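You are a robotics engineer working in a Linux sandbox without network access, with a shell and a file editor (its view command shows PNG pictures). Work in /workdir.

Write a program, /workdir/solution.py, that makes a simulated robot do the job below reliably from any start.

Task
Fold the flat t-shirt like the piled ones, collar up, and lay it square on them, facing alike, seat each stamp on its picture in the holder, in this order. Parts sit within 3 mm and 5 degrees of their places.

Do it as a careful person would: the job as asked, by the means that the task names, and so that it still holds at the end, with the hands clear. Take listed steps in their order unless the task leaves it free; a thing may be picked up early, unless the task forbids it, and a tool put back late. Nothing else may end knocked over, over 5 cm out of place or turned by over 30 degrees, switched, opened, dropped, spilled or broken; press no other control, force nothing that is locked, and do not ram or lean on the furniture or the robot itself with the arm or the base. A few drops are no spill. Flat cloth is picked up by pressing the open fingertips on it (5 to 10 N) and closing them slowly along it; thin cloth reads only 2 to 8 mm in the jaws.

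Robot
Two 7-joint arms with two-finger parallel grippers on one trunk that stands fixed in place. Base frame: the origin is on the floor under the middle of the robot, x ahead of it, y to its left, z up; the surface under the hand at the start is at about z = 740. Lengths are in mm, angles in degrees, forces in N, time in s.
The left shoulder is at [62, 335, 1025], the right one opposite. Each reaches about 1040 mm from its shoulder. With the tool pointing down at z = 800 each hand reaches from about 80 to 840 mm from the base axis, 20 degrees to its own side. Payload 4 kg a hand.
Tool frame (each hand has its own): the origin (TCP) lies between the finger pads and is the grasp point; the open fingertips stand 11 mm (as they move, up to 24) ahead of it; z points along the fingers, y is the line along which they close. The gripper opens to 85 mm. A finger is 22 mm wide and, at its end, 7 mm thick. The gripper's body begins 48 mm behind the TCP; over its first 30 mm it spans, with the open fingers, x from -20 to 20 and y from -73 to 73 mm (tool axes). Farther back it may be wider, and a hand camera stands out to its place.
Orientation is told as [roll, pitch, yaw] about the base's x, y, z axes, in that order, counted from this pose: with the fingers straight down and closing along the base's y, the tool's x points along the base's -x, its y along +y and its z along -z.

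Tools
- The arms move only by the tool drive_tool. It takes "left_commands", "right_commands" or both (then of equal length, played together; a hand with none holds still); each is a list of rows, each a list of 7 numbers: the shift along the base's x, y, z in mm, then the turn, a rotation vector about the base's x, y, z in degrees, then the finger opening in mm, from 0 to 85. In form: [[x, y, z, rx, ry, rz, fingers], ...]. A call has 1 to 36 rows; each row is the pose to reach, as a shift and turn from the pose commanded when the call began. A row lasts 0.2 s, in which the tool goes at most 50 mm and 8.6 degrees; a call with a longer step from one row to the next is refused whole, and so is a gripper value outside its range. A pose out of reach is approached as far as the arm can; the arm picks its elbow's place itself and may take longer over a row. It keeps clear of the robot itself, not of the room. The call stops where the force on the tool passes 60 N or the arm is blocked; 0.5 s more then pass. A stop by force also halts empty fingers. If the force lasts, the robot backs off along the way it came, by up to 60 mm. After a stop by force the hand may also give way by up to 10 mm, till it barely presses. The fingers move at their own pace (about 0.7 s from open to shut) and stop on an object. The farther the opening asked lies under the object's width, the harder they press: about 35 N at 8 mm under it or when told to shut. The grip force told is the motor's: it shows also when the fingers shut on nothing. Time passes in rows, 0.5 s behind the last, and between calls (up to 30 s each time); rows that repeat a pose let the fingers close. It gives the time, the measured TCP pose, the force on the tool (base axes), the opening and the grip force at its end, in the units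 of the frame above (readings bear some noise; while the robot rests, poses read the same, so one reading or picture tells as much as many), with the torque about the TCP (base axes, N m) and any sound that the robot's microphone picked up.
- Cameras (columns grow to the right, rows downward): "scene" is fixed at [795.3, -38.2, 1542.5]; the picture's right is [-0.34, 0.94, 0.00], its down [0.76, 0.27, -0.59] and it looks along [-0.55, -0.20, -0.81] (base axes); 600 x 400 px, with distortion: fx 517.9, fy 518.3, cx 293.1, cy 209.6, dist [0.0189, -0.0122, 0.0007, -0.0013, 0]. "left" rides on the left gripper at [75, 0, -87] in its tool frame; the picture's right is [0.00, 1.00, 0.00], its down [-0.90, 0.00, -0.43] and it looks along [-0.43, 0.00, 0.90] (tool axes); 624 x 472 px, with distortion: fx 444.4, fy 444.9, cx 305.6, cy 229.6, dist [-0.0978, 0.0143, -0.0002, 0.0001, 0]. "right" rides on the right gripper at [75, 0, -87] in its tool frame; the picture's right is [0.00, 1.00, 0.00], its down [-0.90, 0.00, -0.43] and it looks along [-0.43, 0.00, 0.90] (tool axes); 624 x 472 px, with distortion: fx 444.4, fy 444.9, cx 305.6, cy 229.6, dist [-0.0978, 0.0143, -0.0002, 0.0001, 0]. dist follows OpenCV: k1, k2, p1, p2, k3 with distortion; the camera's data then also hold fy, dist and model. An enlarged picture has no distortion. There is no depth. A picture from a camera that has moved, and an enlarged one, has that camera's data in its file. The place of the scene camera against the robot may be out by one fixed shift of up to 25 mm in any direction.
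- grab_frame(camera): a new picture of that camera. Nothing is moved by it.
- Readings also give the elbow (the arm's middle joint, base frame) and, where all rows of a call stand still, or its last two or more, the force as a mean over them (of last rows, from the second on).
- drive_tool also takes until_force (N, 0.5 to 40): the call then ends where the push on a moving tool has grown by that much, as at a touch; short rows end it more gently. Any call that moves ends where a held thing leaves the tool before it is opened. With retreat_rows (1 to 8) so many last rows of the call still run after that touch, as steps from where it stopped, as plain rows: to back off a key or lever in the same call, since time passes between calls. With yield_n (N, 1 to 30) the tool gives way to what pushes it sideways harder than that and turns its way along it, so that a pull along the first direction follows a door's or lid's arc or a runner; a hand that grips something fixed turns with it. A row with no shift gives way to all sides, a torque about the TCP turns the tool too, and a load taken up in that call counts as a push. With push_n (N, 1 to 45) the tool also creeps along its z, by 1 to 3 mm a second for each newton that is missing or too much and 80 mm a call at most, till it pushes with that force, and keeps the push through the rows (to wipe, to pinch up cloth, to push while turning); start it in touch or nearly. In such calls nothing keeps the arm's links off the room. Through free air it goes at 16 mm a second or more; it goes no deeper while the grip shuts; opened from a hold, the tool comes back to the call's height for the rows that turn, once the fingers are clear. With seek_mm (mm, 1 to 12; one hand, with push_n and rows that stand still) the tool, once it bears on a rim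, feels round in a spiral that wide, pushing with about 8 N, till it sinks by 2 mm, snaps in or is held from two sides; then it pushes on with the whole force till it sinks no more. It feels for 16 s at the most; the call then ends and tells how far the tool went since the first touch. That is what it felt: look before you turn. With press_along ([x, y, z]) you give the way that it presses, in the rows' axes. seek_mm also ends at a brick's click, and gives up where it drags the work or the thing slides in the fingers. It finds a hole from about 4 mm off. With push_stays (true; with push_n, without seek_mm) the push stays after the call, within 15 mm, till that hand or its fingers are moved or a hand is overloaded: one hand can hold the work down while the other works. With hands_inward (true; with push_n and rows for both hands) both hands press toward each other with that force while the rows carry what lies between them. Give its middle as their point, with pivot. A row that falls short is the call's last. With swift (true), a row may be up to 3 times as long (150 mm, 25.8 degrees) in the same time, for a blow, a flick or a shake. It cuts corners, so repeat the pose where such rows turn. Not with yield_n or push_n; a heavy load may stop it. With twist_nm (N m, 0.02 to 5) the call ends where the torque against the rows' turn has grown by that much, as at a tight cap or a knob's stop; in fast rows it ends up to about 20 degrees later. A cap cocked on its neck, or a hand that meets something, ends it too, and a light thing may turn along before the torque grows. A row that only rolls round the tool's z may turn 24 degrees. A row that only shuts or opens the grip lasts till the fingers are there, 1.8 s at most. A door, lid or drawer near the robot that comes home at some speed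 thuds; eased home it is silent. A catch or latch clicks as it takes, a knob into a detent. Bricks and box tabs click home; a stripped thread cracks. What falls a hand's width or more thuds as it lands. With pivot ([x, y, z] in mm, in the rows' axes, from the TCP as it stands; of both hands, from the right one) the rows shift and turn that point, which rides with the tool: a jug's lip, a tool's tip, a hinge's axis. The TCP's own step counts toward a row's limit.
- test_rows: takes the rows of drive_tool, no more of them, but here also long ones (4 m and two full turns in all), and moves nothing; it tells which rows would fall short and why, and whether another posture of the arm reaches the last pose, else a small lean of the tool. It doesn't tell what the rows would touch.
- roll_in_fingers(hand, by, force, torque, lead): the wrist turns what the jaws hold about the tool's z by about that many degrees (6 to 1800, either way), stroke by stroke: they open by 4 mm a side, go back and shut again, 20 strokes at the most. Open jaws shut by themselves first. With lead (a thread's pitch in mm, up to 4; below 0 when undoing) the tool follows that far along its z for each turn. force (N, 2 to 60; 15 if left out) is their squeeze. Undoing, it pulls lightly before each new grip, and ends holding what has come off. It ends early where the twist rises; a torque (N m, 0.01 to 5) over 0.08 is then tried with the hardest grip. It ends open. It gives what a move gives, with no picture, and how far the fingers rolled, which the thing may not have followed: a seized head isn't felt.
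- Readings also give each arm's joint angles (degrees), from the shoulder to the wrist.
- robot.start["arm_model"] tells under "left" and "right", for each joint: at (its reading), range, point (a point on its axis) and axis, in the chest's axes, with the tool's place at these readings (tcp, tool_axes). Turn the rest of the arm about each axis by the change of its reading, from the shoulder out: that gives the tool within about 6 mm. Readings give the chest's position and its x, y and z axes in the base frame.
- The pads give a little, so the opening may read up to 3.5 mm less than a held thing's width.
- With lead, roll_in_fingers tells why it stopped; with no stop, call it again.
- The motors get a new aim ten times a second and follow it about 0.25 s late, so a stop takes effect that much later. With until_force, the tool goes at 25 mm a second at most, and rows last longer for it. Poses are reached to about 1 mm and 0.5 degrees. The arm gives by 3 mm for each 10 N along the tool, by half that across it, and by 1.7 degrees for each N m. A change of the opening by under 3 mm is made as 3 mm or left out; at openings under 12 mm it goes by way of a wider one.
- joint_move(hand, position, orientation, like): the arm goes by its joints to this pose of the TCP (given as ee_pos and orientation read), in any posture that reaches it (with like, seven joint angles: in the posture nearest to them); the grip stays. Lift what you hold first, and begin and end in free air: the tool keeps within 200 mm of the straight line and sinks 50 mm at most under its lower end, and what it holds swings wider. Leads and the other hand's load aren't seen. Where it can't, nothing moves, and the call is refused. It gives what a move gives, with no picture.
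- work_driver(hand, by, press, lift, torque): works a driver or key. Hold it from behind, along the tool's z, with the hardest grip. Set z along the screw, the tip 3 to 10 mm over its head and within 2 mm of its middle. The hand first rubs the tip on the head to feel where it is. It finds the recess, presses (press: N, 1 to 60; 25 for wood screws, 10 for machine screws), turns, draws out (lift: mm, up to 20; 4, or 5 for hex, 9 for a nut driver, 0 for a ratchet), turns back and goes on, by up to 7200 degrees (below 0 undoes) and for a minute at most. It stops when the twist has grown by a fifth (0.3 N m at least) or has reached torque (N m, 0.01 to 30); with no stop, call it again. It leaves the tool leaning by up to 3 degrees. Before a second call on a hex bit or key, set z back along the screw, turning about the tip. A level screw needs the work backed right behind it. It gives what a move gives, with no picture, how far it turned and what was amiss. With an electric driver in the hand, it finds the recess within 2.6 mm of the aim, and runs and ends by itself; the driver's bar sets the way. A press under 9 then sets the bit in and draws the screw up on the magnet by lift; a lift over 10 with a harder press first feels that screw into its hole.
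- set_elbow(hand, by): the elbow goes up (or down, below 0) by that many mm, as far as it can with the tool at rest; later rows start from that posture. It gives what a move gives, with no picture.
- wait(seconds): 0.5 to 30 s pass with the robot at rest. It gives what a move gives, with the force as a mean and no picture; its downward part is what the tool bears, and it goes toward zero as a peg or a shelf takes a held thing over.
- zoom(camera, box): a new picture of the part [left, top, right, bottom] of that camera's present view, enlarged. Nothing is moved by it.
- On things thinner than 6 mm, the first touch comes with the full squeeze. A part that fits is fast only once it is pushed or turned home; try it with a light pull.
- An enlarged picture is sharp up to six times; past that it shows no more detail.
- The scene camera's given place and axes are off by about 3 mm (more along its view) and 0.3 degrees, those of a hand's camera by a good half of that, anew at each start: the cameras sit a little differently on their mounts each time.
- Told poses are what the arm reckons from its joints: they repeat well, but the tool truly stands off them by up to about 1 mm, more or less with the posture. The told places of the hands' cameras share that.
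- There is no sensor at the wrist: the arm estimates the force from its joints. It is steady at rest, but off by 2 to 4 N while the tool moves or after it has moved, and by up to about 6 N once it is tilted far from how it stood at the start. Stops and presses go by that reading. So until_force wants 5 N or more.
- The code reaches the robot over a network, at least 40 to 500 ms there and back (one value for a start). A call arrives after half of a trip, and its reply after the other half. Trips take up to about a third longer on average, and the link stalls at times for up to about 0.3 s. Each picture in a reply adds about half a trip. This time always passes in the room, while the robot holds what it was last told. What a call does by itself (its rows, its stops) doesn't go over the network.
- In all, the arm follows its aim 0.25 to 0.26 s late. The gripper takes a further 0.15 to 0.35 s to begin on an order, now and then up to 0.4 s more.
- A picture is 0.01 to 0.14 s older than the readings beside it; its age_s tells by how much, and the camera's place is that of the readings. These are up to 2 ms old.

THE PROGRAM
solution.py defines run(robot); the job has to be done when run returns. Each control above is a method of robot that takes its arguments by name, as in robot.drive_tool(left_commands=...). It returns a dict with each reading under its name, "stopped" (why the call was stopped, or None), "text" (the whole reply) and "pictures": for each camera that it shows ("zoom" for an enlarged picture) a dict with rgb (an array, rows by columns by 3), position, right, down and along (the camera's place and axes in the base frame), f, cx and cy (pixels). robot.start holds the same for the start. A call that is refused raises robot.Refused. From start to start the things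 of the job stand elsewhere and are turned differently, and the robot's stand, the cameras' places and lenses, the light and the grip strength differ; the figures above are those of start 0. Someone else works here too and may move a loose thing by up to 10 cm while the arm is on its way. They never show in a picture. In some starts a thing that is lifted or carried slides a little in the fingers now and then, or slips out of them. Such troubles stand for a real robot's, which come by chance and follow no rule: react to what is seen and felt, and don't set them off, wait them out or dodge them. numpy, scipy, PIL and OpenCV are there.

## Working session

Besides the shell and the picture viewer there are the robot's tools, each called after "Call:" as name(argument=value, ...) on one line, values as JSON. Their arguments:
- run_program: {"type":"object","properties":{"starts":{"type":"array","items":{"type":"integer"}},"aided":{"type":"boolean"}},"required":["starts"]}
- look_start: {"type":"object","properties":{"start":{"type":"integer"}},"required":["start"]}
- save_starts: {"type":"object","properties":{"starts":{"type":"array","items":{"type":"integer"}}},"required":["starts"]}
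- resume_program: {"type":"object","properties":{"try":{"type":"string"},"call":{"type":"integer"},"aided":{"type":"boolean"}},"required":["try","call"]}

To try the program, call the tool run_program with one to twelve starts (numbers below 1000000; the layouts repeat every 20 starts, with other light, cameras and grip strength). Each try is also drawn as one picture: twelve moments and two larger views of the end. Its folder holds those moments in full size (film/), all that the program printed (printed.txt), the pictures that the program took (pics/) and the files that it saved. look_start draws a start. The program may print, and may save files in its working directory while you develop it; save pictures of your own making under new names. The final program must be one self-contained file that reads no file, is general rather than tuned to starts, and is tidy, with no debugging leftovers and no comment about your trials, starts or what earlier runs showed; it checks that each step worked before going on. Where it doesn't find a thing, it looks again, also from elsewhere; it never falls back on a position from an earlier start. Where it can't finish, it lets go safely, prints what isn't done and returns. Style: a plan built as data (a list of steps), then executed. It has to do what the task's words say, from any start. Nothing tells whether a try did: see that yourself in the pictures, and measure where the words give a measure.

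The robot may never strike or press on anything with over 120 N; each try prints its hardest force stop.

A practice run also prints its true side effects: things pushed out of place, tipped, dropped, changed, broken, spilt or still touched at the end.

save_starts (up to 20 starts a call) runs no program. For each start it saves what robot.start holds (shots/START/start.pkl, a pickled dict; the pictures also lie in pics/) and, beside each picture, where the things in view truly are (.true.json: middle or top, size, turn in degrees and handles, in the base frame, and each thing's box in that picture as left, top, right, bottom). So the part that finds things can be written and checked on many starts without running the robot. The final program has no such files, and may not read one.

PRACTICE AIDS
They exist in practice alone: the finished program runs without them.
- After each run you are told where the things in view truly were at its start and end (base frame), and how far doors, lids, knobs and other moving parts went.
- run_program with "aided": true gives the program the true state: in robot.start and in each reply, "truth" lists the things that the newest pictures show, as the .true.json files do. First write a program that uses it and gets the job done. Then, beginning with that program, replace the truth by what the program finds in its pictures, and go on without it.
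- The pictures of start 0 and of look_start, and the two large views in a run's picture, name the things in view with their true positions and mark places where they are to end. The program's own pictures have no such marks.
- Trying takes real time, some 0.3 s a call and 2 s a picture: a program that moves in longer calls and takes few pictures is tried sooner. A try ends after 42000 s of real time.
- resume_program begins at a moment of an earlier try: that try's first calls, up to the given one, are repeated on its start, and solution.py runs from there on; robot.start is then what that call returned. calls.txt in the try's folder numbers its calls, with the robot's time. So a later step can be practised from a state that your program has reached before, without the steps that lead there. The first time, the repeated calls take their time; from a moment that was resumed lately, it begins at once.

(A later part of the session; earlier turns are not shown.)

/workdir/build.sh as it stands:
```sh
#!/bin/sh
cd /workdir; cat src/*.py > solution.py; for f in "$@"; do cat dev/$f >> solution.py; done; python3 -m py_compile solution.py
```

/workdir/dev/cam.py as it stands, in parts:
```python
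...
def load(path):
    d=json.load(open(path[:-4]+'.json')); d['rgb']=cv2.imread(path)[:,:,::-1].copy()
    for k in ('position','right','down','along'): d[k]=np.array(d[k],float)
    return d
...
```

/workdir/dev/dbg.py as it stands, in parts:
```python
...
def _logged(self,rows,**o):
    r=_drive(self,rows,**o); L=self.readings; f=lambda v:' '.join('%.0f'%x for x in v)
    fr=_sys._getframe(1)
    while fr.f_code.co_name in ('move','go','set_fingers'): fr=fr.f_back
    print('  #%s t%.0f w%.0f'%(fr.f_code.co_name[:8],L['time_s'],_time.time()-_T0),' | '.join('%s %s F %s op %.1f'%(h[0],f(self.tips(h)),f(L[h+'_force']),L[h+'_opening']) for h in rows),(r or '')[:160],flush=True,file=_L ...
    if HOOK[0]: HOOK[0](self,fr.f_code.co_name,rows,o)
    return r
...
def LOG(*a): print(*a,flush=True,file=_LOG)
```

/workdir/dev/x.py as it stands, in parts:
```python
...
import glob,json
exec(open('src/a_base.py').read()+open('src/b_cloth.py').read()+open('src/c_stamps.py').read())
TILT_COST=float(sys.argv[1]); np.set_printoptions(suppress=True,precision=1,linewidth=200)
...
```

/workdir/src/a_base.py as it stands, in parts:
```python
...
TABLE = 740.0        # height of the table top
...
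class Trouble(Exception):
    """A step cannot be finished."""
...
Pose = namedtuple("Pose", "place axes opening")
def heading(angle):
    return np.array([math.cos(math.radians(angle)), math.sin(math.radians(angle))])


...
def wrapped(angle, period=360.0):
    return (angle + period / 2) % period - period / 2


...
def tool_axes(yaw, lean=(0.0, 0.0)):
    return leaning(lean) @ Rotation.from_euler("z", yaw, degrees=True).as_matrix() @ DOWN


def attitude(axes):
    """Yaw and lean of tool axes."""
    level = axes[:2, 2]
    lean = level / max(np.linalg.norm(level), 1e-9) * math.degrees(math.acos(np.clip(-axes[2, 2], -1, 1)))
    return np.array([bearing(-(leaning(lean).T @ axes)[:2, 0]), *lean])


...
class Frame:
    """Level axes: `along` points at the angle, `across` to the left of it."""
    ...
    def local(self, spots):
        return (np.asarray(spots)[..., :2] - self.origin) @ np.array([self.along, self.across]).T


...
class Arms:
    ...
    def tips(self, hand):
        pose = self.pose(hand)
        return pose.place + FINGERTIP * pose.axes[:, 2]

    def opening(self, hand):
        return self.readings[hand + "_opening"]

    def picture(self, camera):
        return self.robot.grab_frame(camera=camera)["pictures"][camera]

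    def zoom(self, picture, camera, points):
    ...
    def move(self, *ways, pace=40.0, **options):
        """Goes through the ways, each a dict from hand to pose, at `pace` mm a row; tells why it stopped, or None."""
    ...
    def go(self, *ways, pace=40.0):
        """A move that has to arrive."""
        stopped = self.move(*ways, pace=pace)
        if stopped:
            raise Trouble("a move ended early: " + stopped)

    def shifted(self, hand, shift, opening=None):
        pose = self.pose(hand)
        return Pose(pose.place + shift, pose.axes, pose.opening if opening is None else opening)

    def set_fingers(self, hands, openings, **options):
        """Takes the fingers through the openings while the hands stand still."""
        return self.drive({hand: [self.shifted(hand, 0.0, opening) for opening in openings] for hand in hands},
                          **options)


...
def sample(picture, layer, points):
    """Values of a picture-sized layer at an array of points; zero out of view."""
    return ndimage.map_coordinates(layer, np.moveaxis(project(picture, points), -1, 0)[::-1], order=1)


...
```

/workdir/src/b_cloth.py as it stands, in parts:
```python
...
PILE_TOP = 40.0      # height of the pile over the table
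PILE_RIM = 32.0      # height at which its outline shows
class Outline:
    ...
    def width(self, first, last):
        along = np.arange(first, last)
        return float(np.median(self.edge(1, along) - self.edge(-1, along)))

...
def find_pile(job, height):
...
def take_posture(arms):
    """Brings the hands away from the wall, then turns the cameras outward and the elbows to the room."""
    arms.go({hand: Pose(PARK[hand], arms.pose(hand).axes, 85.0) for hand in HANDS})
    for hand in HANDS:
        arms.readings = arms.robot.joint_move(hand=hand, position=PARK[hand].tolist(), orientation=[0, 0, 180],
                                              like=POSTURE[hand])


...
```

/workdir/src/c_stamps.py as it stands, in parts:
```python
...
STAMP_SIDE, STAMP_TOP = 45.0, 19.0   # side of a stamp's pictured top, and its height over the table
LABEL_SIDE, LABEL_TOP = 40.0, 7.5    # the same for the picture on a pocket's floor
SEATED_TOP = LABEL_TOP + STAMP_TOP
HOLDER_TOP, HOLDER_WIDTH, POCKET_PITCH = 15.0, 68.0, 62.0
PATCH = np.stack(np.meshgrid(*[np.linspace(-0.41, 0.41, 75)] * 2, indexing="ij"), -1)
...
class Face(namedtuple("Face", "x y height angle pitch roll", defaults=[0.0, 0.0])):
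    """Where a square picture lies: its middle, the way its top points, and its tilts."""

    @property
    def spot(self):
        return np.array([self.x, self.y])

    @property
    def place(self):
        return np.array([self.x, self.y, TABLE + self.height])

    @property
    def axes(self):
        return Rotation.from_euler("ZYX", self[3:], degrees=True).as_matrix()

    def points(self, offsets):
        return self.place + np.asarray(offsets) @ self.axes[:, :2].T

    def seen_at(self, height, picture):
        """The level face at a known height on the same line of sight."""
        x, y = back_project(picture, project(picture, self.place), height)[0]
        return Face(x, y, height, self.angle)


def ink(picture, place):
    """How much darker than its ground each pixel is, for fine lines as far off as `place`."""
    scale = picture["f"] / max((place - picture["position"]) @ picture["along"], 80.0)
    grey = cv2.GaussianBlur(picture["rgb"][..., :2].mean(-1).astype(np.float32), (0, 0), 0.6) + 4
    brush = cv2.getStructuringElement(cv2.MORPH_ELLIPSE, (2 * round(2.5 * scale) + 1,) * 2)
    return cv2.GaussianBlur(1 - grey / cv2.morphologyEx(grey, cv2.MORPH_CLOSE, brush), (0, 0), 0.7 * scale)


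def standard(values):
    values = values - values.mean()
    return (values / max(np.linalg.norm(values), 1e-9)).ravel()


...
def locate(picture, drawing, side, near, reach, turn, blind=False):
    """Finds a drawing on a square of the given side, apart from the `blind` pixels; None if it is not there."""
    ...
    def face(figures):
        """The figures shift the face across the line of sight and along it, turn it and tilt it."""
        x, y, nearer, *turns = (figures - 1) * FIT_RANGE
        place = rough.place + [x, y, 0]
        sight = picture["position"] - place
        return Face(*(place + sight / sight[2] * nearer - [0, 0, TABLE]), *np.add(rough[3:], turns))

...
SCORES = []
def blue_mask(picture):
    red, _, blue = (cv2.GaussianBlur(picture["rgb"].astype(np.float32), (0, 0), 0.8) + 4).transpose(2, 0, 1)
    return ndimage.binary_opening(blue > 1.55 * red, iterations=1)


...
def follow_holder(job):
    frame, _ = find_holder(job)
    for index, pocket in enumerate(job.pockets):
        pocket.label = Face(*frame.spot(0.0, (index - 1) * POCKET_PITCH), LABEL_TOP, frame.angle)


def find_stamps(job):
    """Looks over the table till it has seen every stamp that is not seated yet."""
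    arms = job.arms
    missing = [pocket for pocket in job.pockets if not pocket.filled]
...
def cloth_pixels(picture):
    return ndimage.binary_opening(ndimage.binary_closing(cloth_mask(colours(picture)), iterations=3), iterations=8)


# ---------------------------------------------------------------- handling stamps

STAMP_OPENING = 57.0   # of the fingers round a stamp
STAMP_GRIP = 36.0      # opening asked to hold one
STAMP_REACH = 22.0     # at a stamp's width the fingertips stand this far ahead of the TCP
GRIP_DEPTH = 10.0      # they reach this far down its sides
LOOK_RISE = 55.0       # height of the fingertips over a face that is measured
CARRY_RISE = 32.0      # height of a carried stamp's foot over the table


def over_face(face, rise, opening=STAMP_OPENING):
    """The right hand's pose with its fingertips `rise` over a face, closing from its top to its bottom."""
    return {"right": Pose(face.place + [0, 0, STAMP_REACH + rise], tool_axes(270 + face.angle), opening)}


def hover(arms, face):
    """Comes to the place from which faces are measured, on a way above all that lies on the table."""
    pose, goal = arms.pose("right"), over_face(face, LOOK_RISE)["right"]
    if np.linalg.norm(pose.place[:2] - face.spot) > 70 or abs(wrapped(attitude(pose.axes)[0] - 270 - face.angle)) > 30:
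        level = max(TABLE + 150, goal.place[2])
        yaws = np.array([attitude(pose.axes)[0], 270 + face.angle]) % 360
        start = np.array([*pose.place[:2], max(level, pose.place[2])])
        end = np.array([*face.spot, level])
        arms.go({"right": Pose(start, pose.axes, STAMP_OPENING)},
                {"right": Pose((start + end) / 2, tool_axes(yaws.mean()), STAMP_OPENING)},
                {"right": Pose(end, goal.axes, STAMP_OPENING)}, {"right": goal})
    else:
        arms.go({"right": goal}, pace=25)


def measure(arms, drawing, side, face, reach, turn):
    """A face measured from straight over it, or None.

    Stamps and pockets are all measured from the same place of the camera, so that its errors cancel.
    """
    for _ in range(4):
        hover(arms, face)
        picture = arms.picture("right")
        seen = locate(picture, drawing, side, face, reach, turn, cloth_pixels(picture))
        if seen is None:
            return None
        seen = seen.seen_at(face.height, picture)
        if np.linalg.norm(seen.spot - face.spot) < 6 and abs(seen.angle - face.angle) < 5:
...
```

```bash
cd /workdir && python3 - <<'E'
import json,glob,numpy as np
for s in range(20):
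    d={}
    for f in sorted(glob.glob(f'shots/{s}/pics/*.true.json')):
        j=json.load(open(f))
        for t in (j if isinstance(j,list) else j.get('things',j)):
            d[t['name']]=t
    if s==0: print(json.dumps(d,indent=0)[:2500].replace('\n',' '))
    print(s,' | '.join('%s %s a%s'%(k[:14],np.round(v.get('middle',v.get('top')))[:2].astype(int).tolist(),v.get('turn')) for k,v in d.items() if 'stamp' in k or 'holder' in k))
E
grep -h "seated" runs/015_*/dbg.txt | head -40
```

```text
{ "stamped yellow t-shirt": { "name": "stamped yellow t-shirt", "centre": [ 465.0, 134.0, 742.0 ], "corners": [ [ 227.0, 291.0, 742.0 ], [ 240.0, -41.0, 742.0 ], [ 590.0, -113.0, 743.0 ], [ 569.0, 391.0, 743.0 ] ], "top_z": 748.0, "own_corners": [ [ 227.0, 291.0, 742.0 ], [ 240.0, -41.0, 742.0 ], [ 590.0, -113.0, 743.0 ], [ 569.0, 391.0, 743.0 ] ], "lies_open": 1.0, "neck": [ 668.0, 143.0, 742.0 ], "box": [ 283, 240, 587, 421 ] }, "wooden coffee stamp": { "name": "wooden coffee stamp", "centre": [ 284.0, -156.0, 749.0 ], "size": [ 45.0, 45.0, 19.0 ], "yaw": -69.0, "tilt": 0, "foot_top_z": [ 740.0, 759.0 ], "box": [ 310, 226, 336, 252 ] }, "wooden cup stamp": { "name": "wooden cup stamp", "centre": [ 356.0, -164.0, 749.0 ], "size": [ 45.0, 45.0, 19.0 ], "yaw": -75.0, "tilt": 0, "foot_top_z": [ 740.0, 759.0 ], "box": [ 291, 256, 319, 285 ] }, "wooden steam stamp": { "name": "wooden steam stamp", "centre": [ 457.0, -136.0, 749.0 ], "size": [ 45.0, 45.0, 19.0 ], "yaw": -107.0, "tilt": 0, "foot_top_z": [ 740.0, 759.0 ], "box": [ 282, 308, 321, 348 ] }, "folded yellow t-shirt": { "name": "folded yellow t-shirt", "centre": [ 362.0, -353.0, 750.0 ], "size": [ 189.0, 229.0, 21.0 ], "yaw": -96.0, "tilt": 0, "foot_top_z": [ 738.0, 762.0 ], "box": [ 138, 210, 275, 303 ] }, "blue stamp holder":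 { "name": "blue stamp holder", "centre": [ 560.0, -350.0, 747.0 ], "size": [ 192.0, 68.0, 15.0 ], "yaw": -90.0, "tilt": 0, "foot_top_z": [ 740.0, 755.0 ], "box": [ 86, 304, 217, 386 ] }, "brown ink cube": { "name": "brown ink cube", "centre": [ 670.0, -400.0, 749.0 ], "size": [ 40.0, 40.0, 18.0 ], "yaw": -90.0, "tilt": 0, "foot_top_z": [ 740.0, 758.0 ], "box": [ 64, 381, 104, 418 ] } }
seated [ 1.   0.3  2.1  0.4 -0. ] [ 1.  -0.7] 1.0
seated [-0.7 -0.6 -0.7 -0.3 -0.7] [-0.7 -0.3] 1.0
seated [-0.8 -0.4 -0.6  0.1  0.2] [-0.8 -0.1] 1.0
seated [ 0.   0.4 -1.5  0.2 -0.8] [0.  1.1] 1.0
seated [0.2 0.5 2.3 0.2 0.4] [ 0.2 -0.5] 0.99
seated [ 0.1  0.4  2.1 -0.1 -0. ] [ 0.1 -0.5] 1.0
seated [ 1.2  1.3 -0.6 -0.8 -0.6] [1.2 1.5] 1.0
seated [ 1.1 -1.  -0.7  0.   0. ] [ 1.1 -0.7] 1.0
seated [ 0.8 -1.2 -0.6  0.1  0.2] [ 0.9 -0.9] 0.99
seated [ 1.2  0.7  3.1  0.5 -0.4] [ 1.2 -0.8] 1.0
seated [-0.2  2.   3.8  0.1  0. ] [-0.2  0.2] 1.0
seated [0.1 0.9 3.5 0.  0.1] [ 0.2 -0.7] 0.99
seated [-0.3 -0.8  1.5 -0.  -0.4] [-0.3 -1.6] 1.0
seated [ 0.   1.3  1.6 -0.2 -0. ] [0.  0.6] 0.99
seated [-0.5  1.1  1.5 -0.6  0.1] [-0.5  0.4] 1.0
seated [ 0.3 -0.6  2.   0.1 -0.8] [ 0.3 -1.6] 1.0
seated [ 0.3  0.3  2.6 -0.  -0.5] [ 0.3 -1. ] 1.0
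seated [ 0.2 -0.   3.1 -0.1 -0.1] [ 0.3 -1.5] 0.99
seated [ 1.1  2.5  2.7 -0.4 -0.3] [1.2 1.3] 1.0
seated [0.3 1.9 2.1 0.1 0. ] [0.3 0.9] 1.0
seated [ 0.2  1.5  2.  -0.1  0. ] [0.2 0.6] 0.99
seated [0.5 1.8 4.4 0.3 0.1] [ 0.5 -0.1] 1.0
seated [0.9 1.2 4.3 0.  0.3] [ 0.9 -0.8] 0.99
seated [ 0.3  1.2  4.7  0.1 -0.1] [ 0.3 -1. ] 1.0
seated [ 0.6  0.   1.  -0.2  0.2] [ 0.6 -0.5] 1.0
seated [-0.4 -0.4  0.6  0.2  0.3] [-0.4 -0.7] 0.99
seated [ 0.1 -1.   0.6 -0.5 -0. ] [ 0.1 -1.3] 1.0
seated [ 0.  -0.2 -0.9 -0.3 -0.1] [0.  0.2] 1.0
seated [-0.  -1.1 -1.2  0.3  0.2] [-0.1 -0.5] 0.99
seated [ 0.7  0.6  2.8 -0.2  0.3] [ 0.8 -0.7] 0.99
seated [0.3 1.9 2.2 0.  0.2] [0.3 0.9] 0.99
seated [-0.9  1.1  3.2 -0.1  0.9] [-0.9 -0.4] 0.99AttributeError: 'NoneType' object has no attribute 'rint'

The above exception was the direct cause of the following exception:

Traceback (most recent call last):
  File "<stdin>", line 9, in <module>
  File "<stdin>", line 9, in <genexpr>
TypeError: loop of ufunc does not support argument 0 of type NoneType which has no callable rint method
```

```bash
cd /workdir && python3 - <<'E'
import json,glob,numpy as np
for s in range(20):
    d={}
    for f in sorted(glob.glob(f'shots/{s}/pics/*.true.json')):
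        j=json.load(open(f))
        for t in (j if isinstance(j,list) else j.get('things',j)):
            d[t['name']]=t
    out=[]
    for k in ('wooden coffee stamp','wooden cup stamp','wooden steam stamp','blue stamp holder','folded yellow t-shirt'):
        if k in d:
            c=np.array(d[k]['centre'][:2]); out.append('%s %s a%.0f d%.0f'%(k.split()[1][:4],c.astype(int).tolist(),d[k]['yaw']+90,np.linalg.norm(c-[62,-335])))
    print(s,' | '.join(out))
E
```

```text
0 coff [284, -156] a21 d285 | cup [356, -164] a15 d340 | stea [457, -136] a-17 d442 | stam [560, -350] a0 d498 | yell [362, -353] a-6 d301
1 coff [253, -170] a12 d252 | cup [351, -132] a-7 d353 | stea [457, -132] a-7 d444 | stam [560, -350] a0 d498 | yell [354, -338] a-2 d292
2 coff [276, -163] a-1 d275 | cup [361, -182] a0 d336 | stea [466, -166] a-10 d438 | stam [560, -350] a0 d498 | yell [369, -344] a-10 d307
3 coff [372, -184] a-33 d345 | cup [460, -173] a-17 d430 | stea [550, -175] a28 d514 | stam [660, -350] a0 d598 | yell [475, -351] a-1 d413
4 coff [259, -128] a-2 d286 | cup [373, -185] a-1 d345 | stea [453, -160] a7 d428 | stam [560, -350] a0 d498 | yell [371, -347] a3 d309
5 coff [275, -162] a-32 d274 | cup [366, -188] a12 d338 | stea [437, -157] a21 d415 | stam [560, -350] a0 d498 | yell [356, -344] a-5 d294
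6 coff [366, -186] a19 d339 | cup [435, -152] a-3 d415 | stea [546, -167] a17 d512 | stam [660, -350] a0 d598 | yell [468, -344] a-2 d406
7 coff [324, -187] a9 d301 | cup [393, -164] a9 d373 | stea [477, -127] a-2 d464 | stam [610, -350] a0 d548 | yell [400, -344] a-1 d338
8 coff [246, -189] a-1 d235 | cup [349, -174] a29 d329 | stea [450, -151] a-5 d429 | stam [560, -350] a0 d498 | yell [368, -348] a-7 d306
9 coff [274, -144] a-12 d285 | cup [348, -166] a-3 d332 | stea [461, -179] a11 d428 | stam [560, -350] a0 d498 | yell [359, -347] a1 d297
10 coff [348, -139] a5 d347 | cup [425, -146] a-10 d409 | stea [544, -186] a-20 d505 | stam [660, -350] a0 d598 | yell [458, -356] a-4 d397
11 coff [288, -182] a-22 d273 | cup [368, -222] a-2 d326 | stea [451, -185] a16 d417 | stam [560, -400] a0 d502 | yell [365, -395] a-6 d309
12 coff [267, -190] a7 d251 | cup [365, -167] a8 d346 | stea [444, -188] a-14 d409 | stam [560, -350] a0 d498 | yell [373, -359] a-3 d312
13 coff [268, -141] a5 d283 | cup [347, -145] a26 d343 | stea [473, -170] a1 d443 | stam [560, -350] a0 d498 | yell [362, -356] a-4 d301
14 coff [285, -183] a-10 d270 | cup [355, -182] a-9 d331 | stea [433, -148] a-20 d415 | stam [560, -350] a0 d498 | yell [359, -340] a-2 d297
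15 coff [256, -214] a3 d229 | cup [361, -210] a-13 d324 | stea [460, -181] a1 d427 | stam [560, -400] a0 d502 | yell [375, -401] a-1 d320
16 coff [311, -168] a14 d300 | cup [397, -143] a21 d386 | stea [515, -126] a-3 d499 | stam [610, -350] a0 d548 | yell [406, -342] a-1 d344
17 coff [343, -136] a-4 d344 | cup [422, -149] a-9 d405 | stea [521, -195] a7 d480 | stam [660, -350] a0 d598 | yell [475, -350] a-4 d413
18 coff [252, -191] a4 d238 | cup [333, -161] a-7 d322 | stea [419, -169] a-14 d394 | stam [560, -350] a0 d498 | yell [363, -358] a-2 d302
19 coff [253, -174] a24 d250 | cup [338, -180] a-11 d317 | stea [414, -152] a5 d397 | stam [560, -350] a0 d498 | yell [373, -350] a-5 d311
```

```bash
cd /workdir && cp src/c_stamps.py dev/c_stamps_old.txt && python3 - <<'E'
s=open('src/c_stamps.py').read()
head,tail=s.split("# ---------------------------------------------------------------- handling stamps\n")
head=head.replace('''    def points(self, offsets):
''','''    @property
    def tilt(self):
        return math.hypot(self.pitch, self.roll)

    def points(self, offsets):
''')
tail='''
STAMP_OPENING = 57.0   # of the fingers round a stamp
STAMP_GRIP = 36.0      # opening asked to hold one
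STAMP_REACH = 22.0     # at a stamp's width the fingertips stand this far ahead of the TCP
GRIP_DEPTH = 12.0      # they reach this far down its sides
LOOK_RISE = 55.0       # height of the fingertips over a face that is measured
CARRY_RISE = 36.0      # height of a carried stamp's foot over the table
SHOULDER = np.array([62.0, -335.0])
WRIST = 310.0          # the wrist lies this far behind the TCP
WRIST_ROOM = 280.0     # nearer to the shoulder than this, it makes the elbow swing out to the wall
MOST_TURN = 34.0       # the wrist follows a stamp that is turned this far to the left


def over_face(face, rise, opening=STAMP_OPENING):
    """The right hand's pose with its fingertips `rise` over a face, closing from its top to its bottom."""
    axes = face.axes @ tool_axes(270)
    return {"right": Pose(face.place + [0, 0, rise] - STAMP_REACH * axes[:, 2], axes, opening)}


def room(job, spots, height=0.0, but=None):
    """The least distance from the spots to the pile, the holder and the stamps, as far as they stand over `height`."""
    pile, label = job.pile, job.pockets[1].label
    boxes = [(Frame(pile.middle, pile.frame.angle), (pile.length, pile.width(40, 170)), 2 * PILE_TOP),
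             (Frame(label.spot, label.angle), (HOLDER_WIDTH, HOLDER_WIDTH + 2 * POCKET_PITCH), HOLDER_TOP)]
    boxes += [(Frame(pocket.stamp.spot, pocket.stamp.angle), (STAMP_SIDE, STAMP_SIDE), pocket.stamp.height)
              for pocket in job.pockets if pocket is not but]
    return min((np.linalg.norm(np.maximum(np.abs(frame.local(spots)) - np.divide(sides, 2), 0), axis=-1).min()
                for frame, sides, top in boxes if top > height), default=np.inf)


def finger_room(job, pocket, grasp):
    fingers = grasp.points([(side * (STAMP_OPENING / 2 + 4), edge) for side in (-1, 1) for edge in (-11, 0, 11)])
    return room(job, fingers, grasp.height - GRIP_DEPTH + 3, pocket)


def best_grasp(job, pocket):
    """The stamp's face, turned by quarters and rolled about the closing line as the arm and the fingers need it."""
    stamp = pocket.stamp
    angle = (stamp.angle - MOST_TURN) % 90 + MOST_TURN - 90

    def cost(grasp):
        pose = over_face(grasp, 0)["right"]
        wrist = np.linalg.norm((pose.place - WRIST * pose.axes[:, 2])[:2] - SHOULDER)
        left_over = min(abs(wrapped(stamp.angle - grasp.angle + end)) for end in (0, -90))
        return (30 * max(7 - finger_room(job, pocket, grasp), 0) + 3 * max(WRIST_ROOM - wrist, 0)
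                + abs(grasp.roll) + left_over / 3 + abs(grasp.angle - angle) / 9)
    return min((Face(*stamp[:3], angle + turn, 0.0, roll) for turn in (0, -90) for roll in range(-24, 25, 6)), key=cost)


def hover(arms, face):
    """Comes to the place from which faces are measured, on a way above all that lies on the table."""
    pose, goal = arms.pose("right"), over_face(face, LOOK_RISE)["right"]
    if np.linalg.norm(pose.place[:2] - face.spot) > 70 or abs(wrapped(attitude(pose.axes)[0] - 270 - face.angle)) > 30:
        level = max(TABLE + 150, goal.place[2])
        arms.go({"right": Pose(np.array([*pose.place[:2], max(level, pose.place[2])]), pose.axes, STAMP_OPENING)},
                {"right": goal._replace(place=np.array([*goal.place[:2], level]))}, {"right": goal})
    else:
        arms.go({"right": goal}, pace=25)


def measure(arms, drawing, side, face, view, reach, turn, heights):
    """A face measured from over the face `view`, or None; it is set level if it shows so at one of the heights.

    Stamps and pockets are all measured from the same place of the camera, so that its errors cancel.
    """
    hover(arms, view)
    picture = arms.picture("right")
    seen = locate(picture, drawing, side, face, reach, turn, cloth_pixels(picture))
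    LOG("measure", seen and np.round(seen, 1), SCORES[-1])
    if seen and seen.tilt < 6:
        for height in heights:
            if abs(seen.height - height) < 9:
                return seen.seen_at(height, picture)
    return seen


def agrees(face, other, distance, angle):
    return np.linalg.norm(face.place - other.place) < distance and abs(wrapped(face.angle - other.angle)) < angle


def measure_pocket(job, pocket):
    for _ in range(5):
        before = pocket.label
        label = measure(job.arms, pocket.drawing, LABEL_SIDE, before, before, 10, 12, [LABEL_TOP])
        if label is None or label.height != LABEL_TOP:
            follow_holder(job)
            continue
        pocket.label = label
        if agrees(label, before, 6, 5):
            return
    raise Trouble("the pocket's picture is not to be seen")


def measure_stamp(job, pocket):
    for _ in range(6):
        before = pocket.stamp
        heights = [SEATED_TOP] if room(job, before.spot, but=pocket) == 0 else [STAMP_TOP]
        stamp = measure(job.arms, pocket.drawing, STAMP_SIDE, before, best_grasp(job, pocket), 20, 24, heights)
        if stamp is None:
            find_stamps(job)
            continue
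        pocket.stamp = stamp
        if agrees(stamp, before, 6, 5):
            return
    raise Trouble("the stamp is not to be seen from close by")


def is_seated(pocket):
    """Whether the stamp lies level on its pocket's floor, in its place and turned like the picture there."""
    return pocket.stamp.tilt == 0 and agrees(pocket.stamp, pocket.label._replace(height=SEATED_TOP), 2.8, 4.5)


def is_handy(job, pocket):
    """Whether the stamp lies flat on the table so that the upright hand can take it as it has to be seated."""
    grasp = best_grasp(job, pocket)
    return (pocket.stamp.height == STAMP_TOP and grasp.roll == 0 and abs(wrapped(grasp.angle - pocket.stamp.angle)) < 1
            and abs(pocket.stamp.angle) < 60)


def holds_stamp(arms):
    return arms.asked["right"] == STAMP_GRIP and abs(arms.opening("right") - STAMP_SIDE) < 4


def grip_stamp(arms, grasp):
    arms.go(over_face(grasp, 18), pace=20)
    if arms.move(over_face(grasp, -GRIP_DEPTH), pace=10, until_force=8):
        arms.go({"right": arms.shifted("right", [0, 0, 3])})
        if arms.tips("right")[2] > grasp.place[2] - 4:
            raise Trouble("the fingers met something beside the stamp")
    arms.set_fingers(["right"], [STAMP_GRIP])
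    if not holds_stamp(arms):
        raise Trouble("the fingers missed the stamp")


def set_down(arms, grasp):
    """Sets a stamp that is still held on the table, at the face `grasp`, and raises the open hand."""
    if holds_stamp(arms):
        level = max(CARRY_RISE - GRIP_DEPTH, arms.tips("right")[2] - grasp.place[2])
        above = over_face(grasp, level, STAMP_GRIP)
        arms.move({"right": arms.shifted("right", [0, 0, grasp.place[2] + level - arms.tips("right")[2]])},
                  above, pace=25)
        arms.move(over_face(grasp, -GRIP_DEPTH - 3, STAMP_GRIP), pace=5, until_force=8)
    arms.set_fingers(["right"], [STAMP_OPENING])
    arms.move({"right": arms.shifted("right", [0, 0, 60])}, pace=20)


def fetch_stamp(job, pocket):
    """Moves a stamp that lies awkwardly to a free spot of the table, and turns it toward its pocket's way."""
    arms, stamp, grasp = job.arms, pocket.stamp, best_grasp(job, pocket)
    spots = [job.pile.middle + [ahead, aside] for ahead in range(-40, 241, 20) for aside in range(180, 361, 20)]
    spot = min((spot for spot in spots if spot[0] > 380 and room(job, spot, but=pocket) > 55),
               key=lambda spot: np.linalg.norm(spot - stamp.spot))
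    end = min((0, -90), key=lambda end: abs(wrapped(stamp.angle - grasp.angle + end)))
    way = np.linspace(stamp.spot, spot, 30)
    foot = next(foot for foot in range(20, 200, 5) if room(job, way, foot - 12, pocket) > 34)
    try:
        grip_stamp(arms, grasp)
        arms.go({"right": arms.shifted("right", [0, 0, max(foot + STAMP_TOP - stamp.height, 20)])}, pace=20)
        pocket.stamp = Face(*spot, STAMP_TOP, wrapped(stamp.angle - grasp.angle + end))
    finally:
        set_down(arms, Face(*spot, STAMP_TOP, end, 0.0, grasp.roll))


def rigid(place, axes):
    return np.vstack([np.column_stack([axes, place]), [0, 0, 0, 1]])


class Hold:
    """How a stamp sits in the right hand's fingers."""

    def __init__(self, arms, drawing, stamp):
        """Takes the first view of it, while it still stands on the table and the fingers have centred it."""
        self.arms, self.slid, self.picture = arms, 0.0, arms.picture("right")
        seen = locate(self.picture, drawing, STAMP_SIDE, stamp, 8, 6)
        if seen is None:
            raise Trouble("another thing is in the fingers")
        closing = heading(stamp.angle)
        top = Face(*(stamp.spot + (seen.spot - stamp.spot) @ closing * closing), STAMP_TOP, stamp.angle)
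        self.in_tool = np.linalg.inv(self.tool()) @ rigid(top.place, top.axes)
        self.first_view = self.views([0.0])[0]

    def tool(self):
        return rigid(*self.arms.pose("right")[:2])

    def views(self, slides):
        """What the latest picture shows at the stamp's top, had it slid down by these lengths."""
        top = self.tool() @ self.in_tool
        points = top[:3, 3] + PATCH * STAMP_SIDE @ top[:3, :2].T
        layer = ink(self.picture, top[:3, 3])
        return np.array([standard(sample(self.picture, layer, points - [0, 0, slide])) for slide in slides])

    def look(self):
        """Measures how far the stamp has slid down between the fingers."""
        self.picture = self.arms.picture("right")
        slides = np.arange(-2, GRIP_DEPTH, 0.2)
        scores = self.views(slides) @ self.first_view
        LOG("hold %.1f %.2f" % (slides[scores.argmax()], scores.max()))
        if scores.max() < 0.7 or not holds_stamp(self.arms):
            raise Trouble("the stamp has slipped")
        self.slid = slides[scores.argmax()]

    def putting(self, face, foot):
        """The hand's pose that holds the stamp level over a face, with its foot at a height over the table."""
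        goal = rigid(face._replace(height=foot + STAMP_TOP + self.slid).place, face.axes) @ np.linalg.inv(self.in_tool)
        return {"right": Pose(goal[:3, 3], goal[:3, :3], STAMP_GRIP)}

    def foot(self):
        return (self.tool() @ self.in_tool)[2, 3] - self.slid - STAMP_TOP - TABLE


def holder_in_place(picture, label):
    """Whether the rim beside a pocket, which a held stamp leaves in view, is where it was measured."""
    blue = blue_mask(picture).astype(np.float32)
    rim = label._replace(height=HOLDER_TOP)
    inside = sample(picture, blue, rim.points([(along, 29) for along in (-30, -15, 0, 15, 30)]))
    outside = sample(picture, blue, rim.points([(-39, 29), (39, 29)]))
    return inside.min() > 0.5 > outside.max()


def carry_stamp(job, pocket, hold):
    """Carries the stamp low, and round the pile, to just over its pocket."""
    arms, stamp, label, pile = job.arms, pocket.stamp, pocket.label, job.pile.frame
    along, across = pile.local(stamp.spot)
    ways = [stamp]
    if along < job.pile.length + 50:
        across = max(across, job.pile.width(40, 170) / 2 + 65)
        ways += [Face(*pile.spot(along, across), 0.0, (stamp.angle + label.angle) / 2),
                 Face(*pile.spot(pile.local(label.spot)[0], across), 0.0, label.angle)]
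    arms.go(*(hold.putting(way, CARRY_RISE) for way in (*ways, label)), pace=25)
    for foot in (HOLDER_TOP + 12, HOLDER_TOP + 4):
        hold.look()
        arms.go(hold.putting(label, foot), pace=10)
    if not holder_in_place(hold.picture, label):
        raise Trouble("the holder has moved")


def insert_stamp(job, pocket, hold):
    arms = job.arms
    stop = arms.move(hold.putting(pocket.label, LABEL_TOP - 3), pace=3, until_force=8)
    LOG("insert", round(hold.foot(), 1), (stop or "")[:60])
    if hold.foot() > LABEL_TOP + 2.5:
        arms.set_fingers(["right"], [STAMP_GRIP] * 3, push_n=10, seek_mm=4)
        LOG("seek", round(hold.foot(), 1), arms.readings["text"][:300])
    if hold.foot() > HOLDER_TOP - 3:
        raise Trouble("the stamp does not go into its pocket")
    arms.set_fingers(["right"], [STAMP_OPENING])
    pocket.stamp = pocket.label._replace(height=SEATED_TOP)


def place_stamp(job, pocket):
    """Takes a handy stamp to its pocket; where that goes wrong it is set down where it was taken."""
    stamp = pocket.stamp
    try:
        grip_stamp(job.arms, stamp)
        hold = Hold(job.arms, pocket.drawing, stamp)
        carry_stamp(job, pocket, hold)
        insert_stamp(job, pocket, hold)
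    except Trouble:
        set_down(job.arms, stamp)
        raise


def seat_stamp(job):
    """Seats the loose stamp that lies best, looking anew after each move, till it is seen to sit in its pocket."""
    pocket = max((pocket for pocket in job.pockets if not pocket.filled),
                 key=lambda pocket: (is_handy(job, pocket), -pocket.label.y))
    for _ in range(10):
        measure_stamp(job, pocket)
        if is_seated(pocket):
            pocket.filled = True
            return
        try:
            if is_handy(job, pocket):
                measure_pocket(job, pocket)
                measure_stamp(job, pocket)
            (place_stamp if is_handy(job, pocket) else fetch_stamp)(job, pocket)
        except Trouble as trouble:
            print("trying again:", trouble)
    raise Trouble("the stamp could not be seated")
'''
open('src/c_stamps.py','w').write(head+"# ---------------------------------------------------------------- handling stamps\n"+tail)
a=open('src/a_base.py').read()
a=a.replace('''        return self.robot.grab_frame(camera=camera)["pictures"][camera]
''','''        reply = self.robot.grab_frame(camera=camera)
        self.readings = {**self.readings, **reply}
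        return reply["pictures"][camera]
''')
open('src/a_base.py','w').write(a)
d=open('dev/dbg.py').read()
d=d.replace("'%s %s F %s op %.1f'%(h[0],f(self.tips(h)),f(L[h+'_force']),L[h+'_opening'])","'%s %s F %s op %.1f E %s j7 %.0f'%(h[0],f(self.tips(h)),f(L[h+'_force']),L[h+'_opening'],f(L[h+'_elbow']),L[h+'_joint angles'][6])")
open('dev/dbg.py','w').write(d)
E
grep -n "joint" runs/015_start3/calls.txt | head -3; python3 - <<'E'
import pickle
s=pickle.load(open('/workdir/shots/0/start.pkl','rb'))
print(s.keys())
print([ (j['range']) for j in s['arm_model']['right']['joints']] if 'joints' in s['arm_model']['right'] else s['arm_model']['right'].keys())
E
```

```text
2:2 10.5 s joint_move
3:3 18.8 s joint_move
dict_keys(['stopped', 'text', 'time_s', 'left_ee_pos', 'left_orientation', 'left_force', 'left_ft_torque', 'left_opening', 'left_finger_force', 'left_joint angles', 'left_elbow', 'right_ee_pos', 'right_orientation', 'right_force', 'right_ft_torque', 'right_opening', 'right_finger_force', 'right_joint angles', 'right_elbow', 'chest position', 'chest axes', 'pictures', 'arm_model'])
dict_keys(['at', 'range', 'point', 'axis', 'slides', 'tcp', 'tool_axes'])
```

```bash
cd /workdir && python3 - <<'E'
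import re
s=open('src/c_stamps.py').read()
def rep(a,b):
    global s
    assert s.count(a)==1,(a,s.count(a))
    s=s.replace(a,b)
def cut(first,nxt,new):
    global s
    i=s.index(first); j=s.index(nxt,i) if nxt else len(s)
    s=s[:i]+new+s[j:]
cut('def measure(arms','def agrees','''def measure(arms, drawing, side, face, view, height):
    """A face measured from over the face `view`, or None; it is set level at `height` if it shows about so.

    Stamps and pockets are all measured from the same place of the camera, so that its errors cancel.
    """
    hover(arms, view)
    picture = arms.picture("right")
    seen = locate(picture, drawing, side, face, 20, 24, cloth_pixels(picture))
    LOG("measure", seen and np.round(seen, 1), SCORES[-1])
    if seen and seen.tilt < 3.5 and abs(seen.height - height) < 9:
        return seen.seen_at(height, picture)
    return seen


''')
rep('before, before, 10, 12, [LABEL_TOP])','before, before, LABEL_TOP)')
rep('''        heights = [SEATED_TOP] if room(job, before.spot, but=pocket) == 0 else [STAMP_TOP]
''','''        height = STAMP_TOP if room(job, before.spot, but=pocket) > 0 else SEATED_TOP
''')
rep('best_grasp(job, pocket), 20, 24, heights)','best_grasp(job, pocket), height)')
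rep('2.8, 4.5)','4.0, 4.5)')
rep('''LABEL_TOP, frame.angle)


def find_stamps''','''LABEL_TOP, frame.angle)
        if pocket.filled:
            pocket.stamp = pocket.label._replace(height=SEATED_TOP)


def find_stamps''')
cut('def set_down','def rigid','''def set_down(job, pocket, grasp):
    """Sets a stamp that is still held on a free spot, turned toward its pocket's way, and raises the open hand."""
    arms = job.arms
    if holds_stamp(arms):
        tips, angle = arms.tips("right"), pocket.stamp.angle - grasp.angle
        spots = [job.pile.middle + [ahead, aside] for ahead in range(-40, 241, 20) for aside in range(180, 361, 20)]
        spot = min((spot for spot in spots if spot[0] > 380 and room(job, spot, but=pocket) > 55),
                   key=lambda spot: np.linalg.norm(spot - tips[:2]))
        goal = Face(*spot, STAMP_TOP, min((0, -90), key=lambda end: abs(wrapped(angle + end))), 0.0, grasp.roll)
        way = np.linspace(tips[:2], spot, 30)
        foot = next(foot for foot in range(20, 200, 5) if room(job, way, foot - 12, pocket) > 34)
        level = max(goal.place[2] + foot - GRIP_DEPTH, tips[2] + 15)
        if not arms.move({"right": arms.shifted("right", [0, 0, level - tips[2]])},
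                         over_face(goal, level - goal.place[2], STAMP_GRIP), pace=25):
            arms.move(over_face(goal, -GRIP_DEPTH - 3, STAMP_GRIP), pace=5, until_force=8)
            pocket.stamp = Face(*spot, STAMP_TOP, wrapped(angle + goal.angle))
    arms.set_fingers(["right"], [STAMP_OPENING])
    arms.move({"right": arms.shifted("right", [0, 0, 45])}, pace=20)


''')
cut('def place_stamp',None,'''def seat_stamp(job, index):
    """Takes a stamp to its pocket, or first to a better spot, and looks anew each time till it is seen to sit there."""
    pocket = job.pockets[index]
    for _ in range(10):
        measure_stamp(job, pocket)
        pocket.filled = is_seated(pocket)
        if pocket.filled:
            return
        if is_handy(job, pocket):
            measure_pocket(job, pocket)
            measure_stamp(job, pocket)
        grasp = best_grasp(job, pocket)
        LOG("grasp", np.round(grasp), is_handy(job, pocket))
        try:
            grip_stamp(job.arms, grasp)
            if is_handy(job, pocket):
                hold = Hold(job.arms, pocket.drawing, pocket.stamp)
                carry_stamp(job, pocket, hold)
                insert_stamp(job, pocket, hold)
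        except Trouble as trouble:
            print("trying again:", trouble)
        set_down(job, pocket, grasp)
    raise Trouble("the stamp could not be seated")
''')
rep('''    arms.set_fingers(["right"], [STAMP_OPENING])
    pocket.stamp = pocket.label._replace(height=SEATED_TOP)
''','''    arms.set_fingers(["right"], [STAMP_OPENING])
    pocket.stamp = pocket.label._replace(height=SEATED_TOP)
''')
open('src/c_stamps.py','w').write(s)
E
cat > dev/t4.py <<'E'

def _short(job):
    take_posture(job.arms); job.pile=find_pile(job,PILE_RIM)
PLAN=[("survey",_short,()),("read",read_holder,()),("find",find_stamps,())]+[("seat",seat_stamp,(i,)) for i in range(3)]
E
./build.sh dbg.py t4.py
```

```text
(no output)
```

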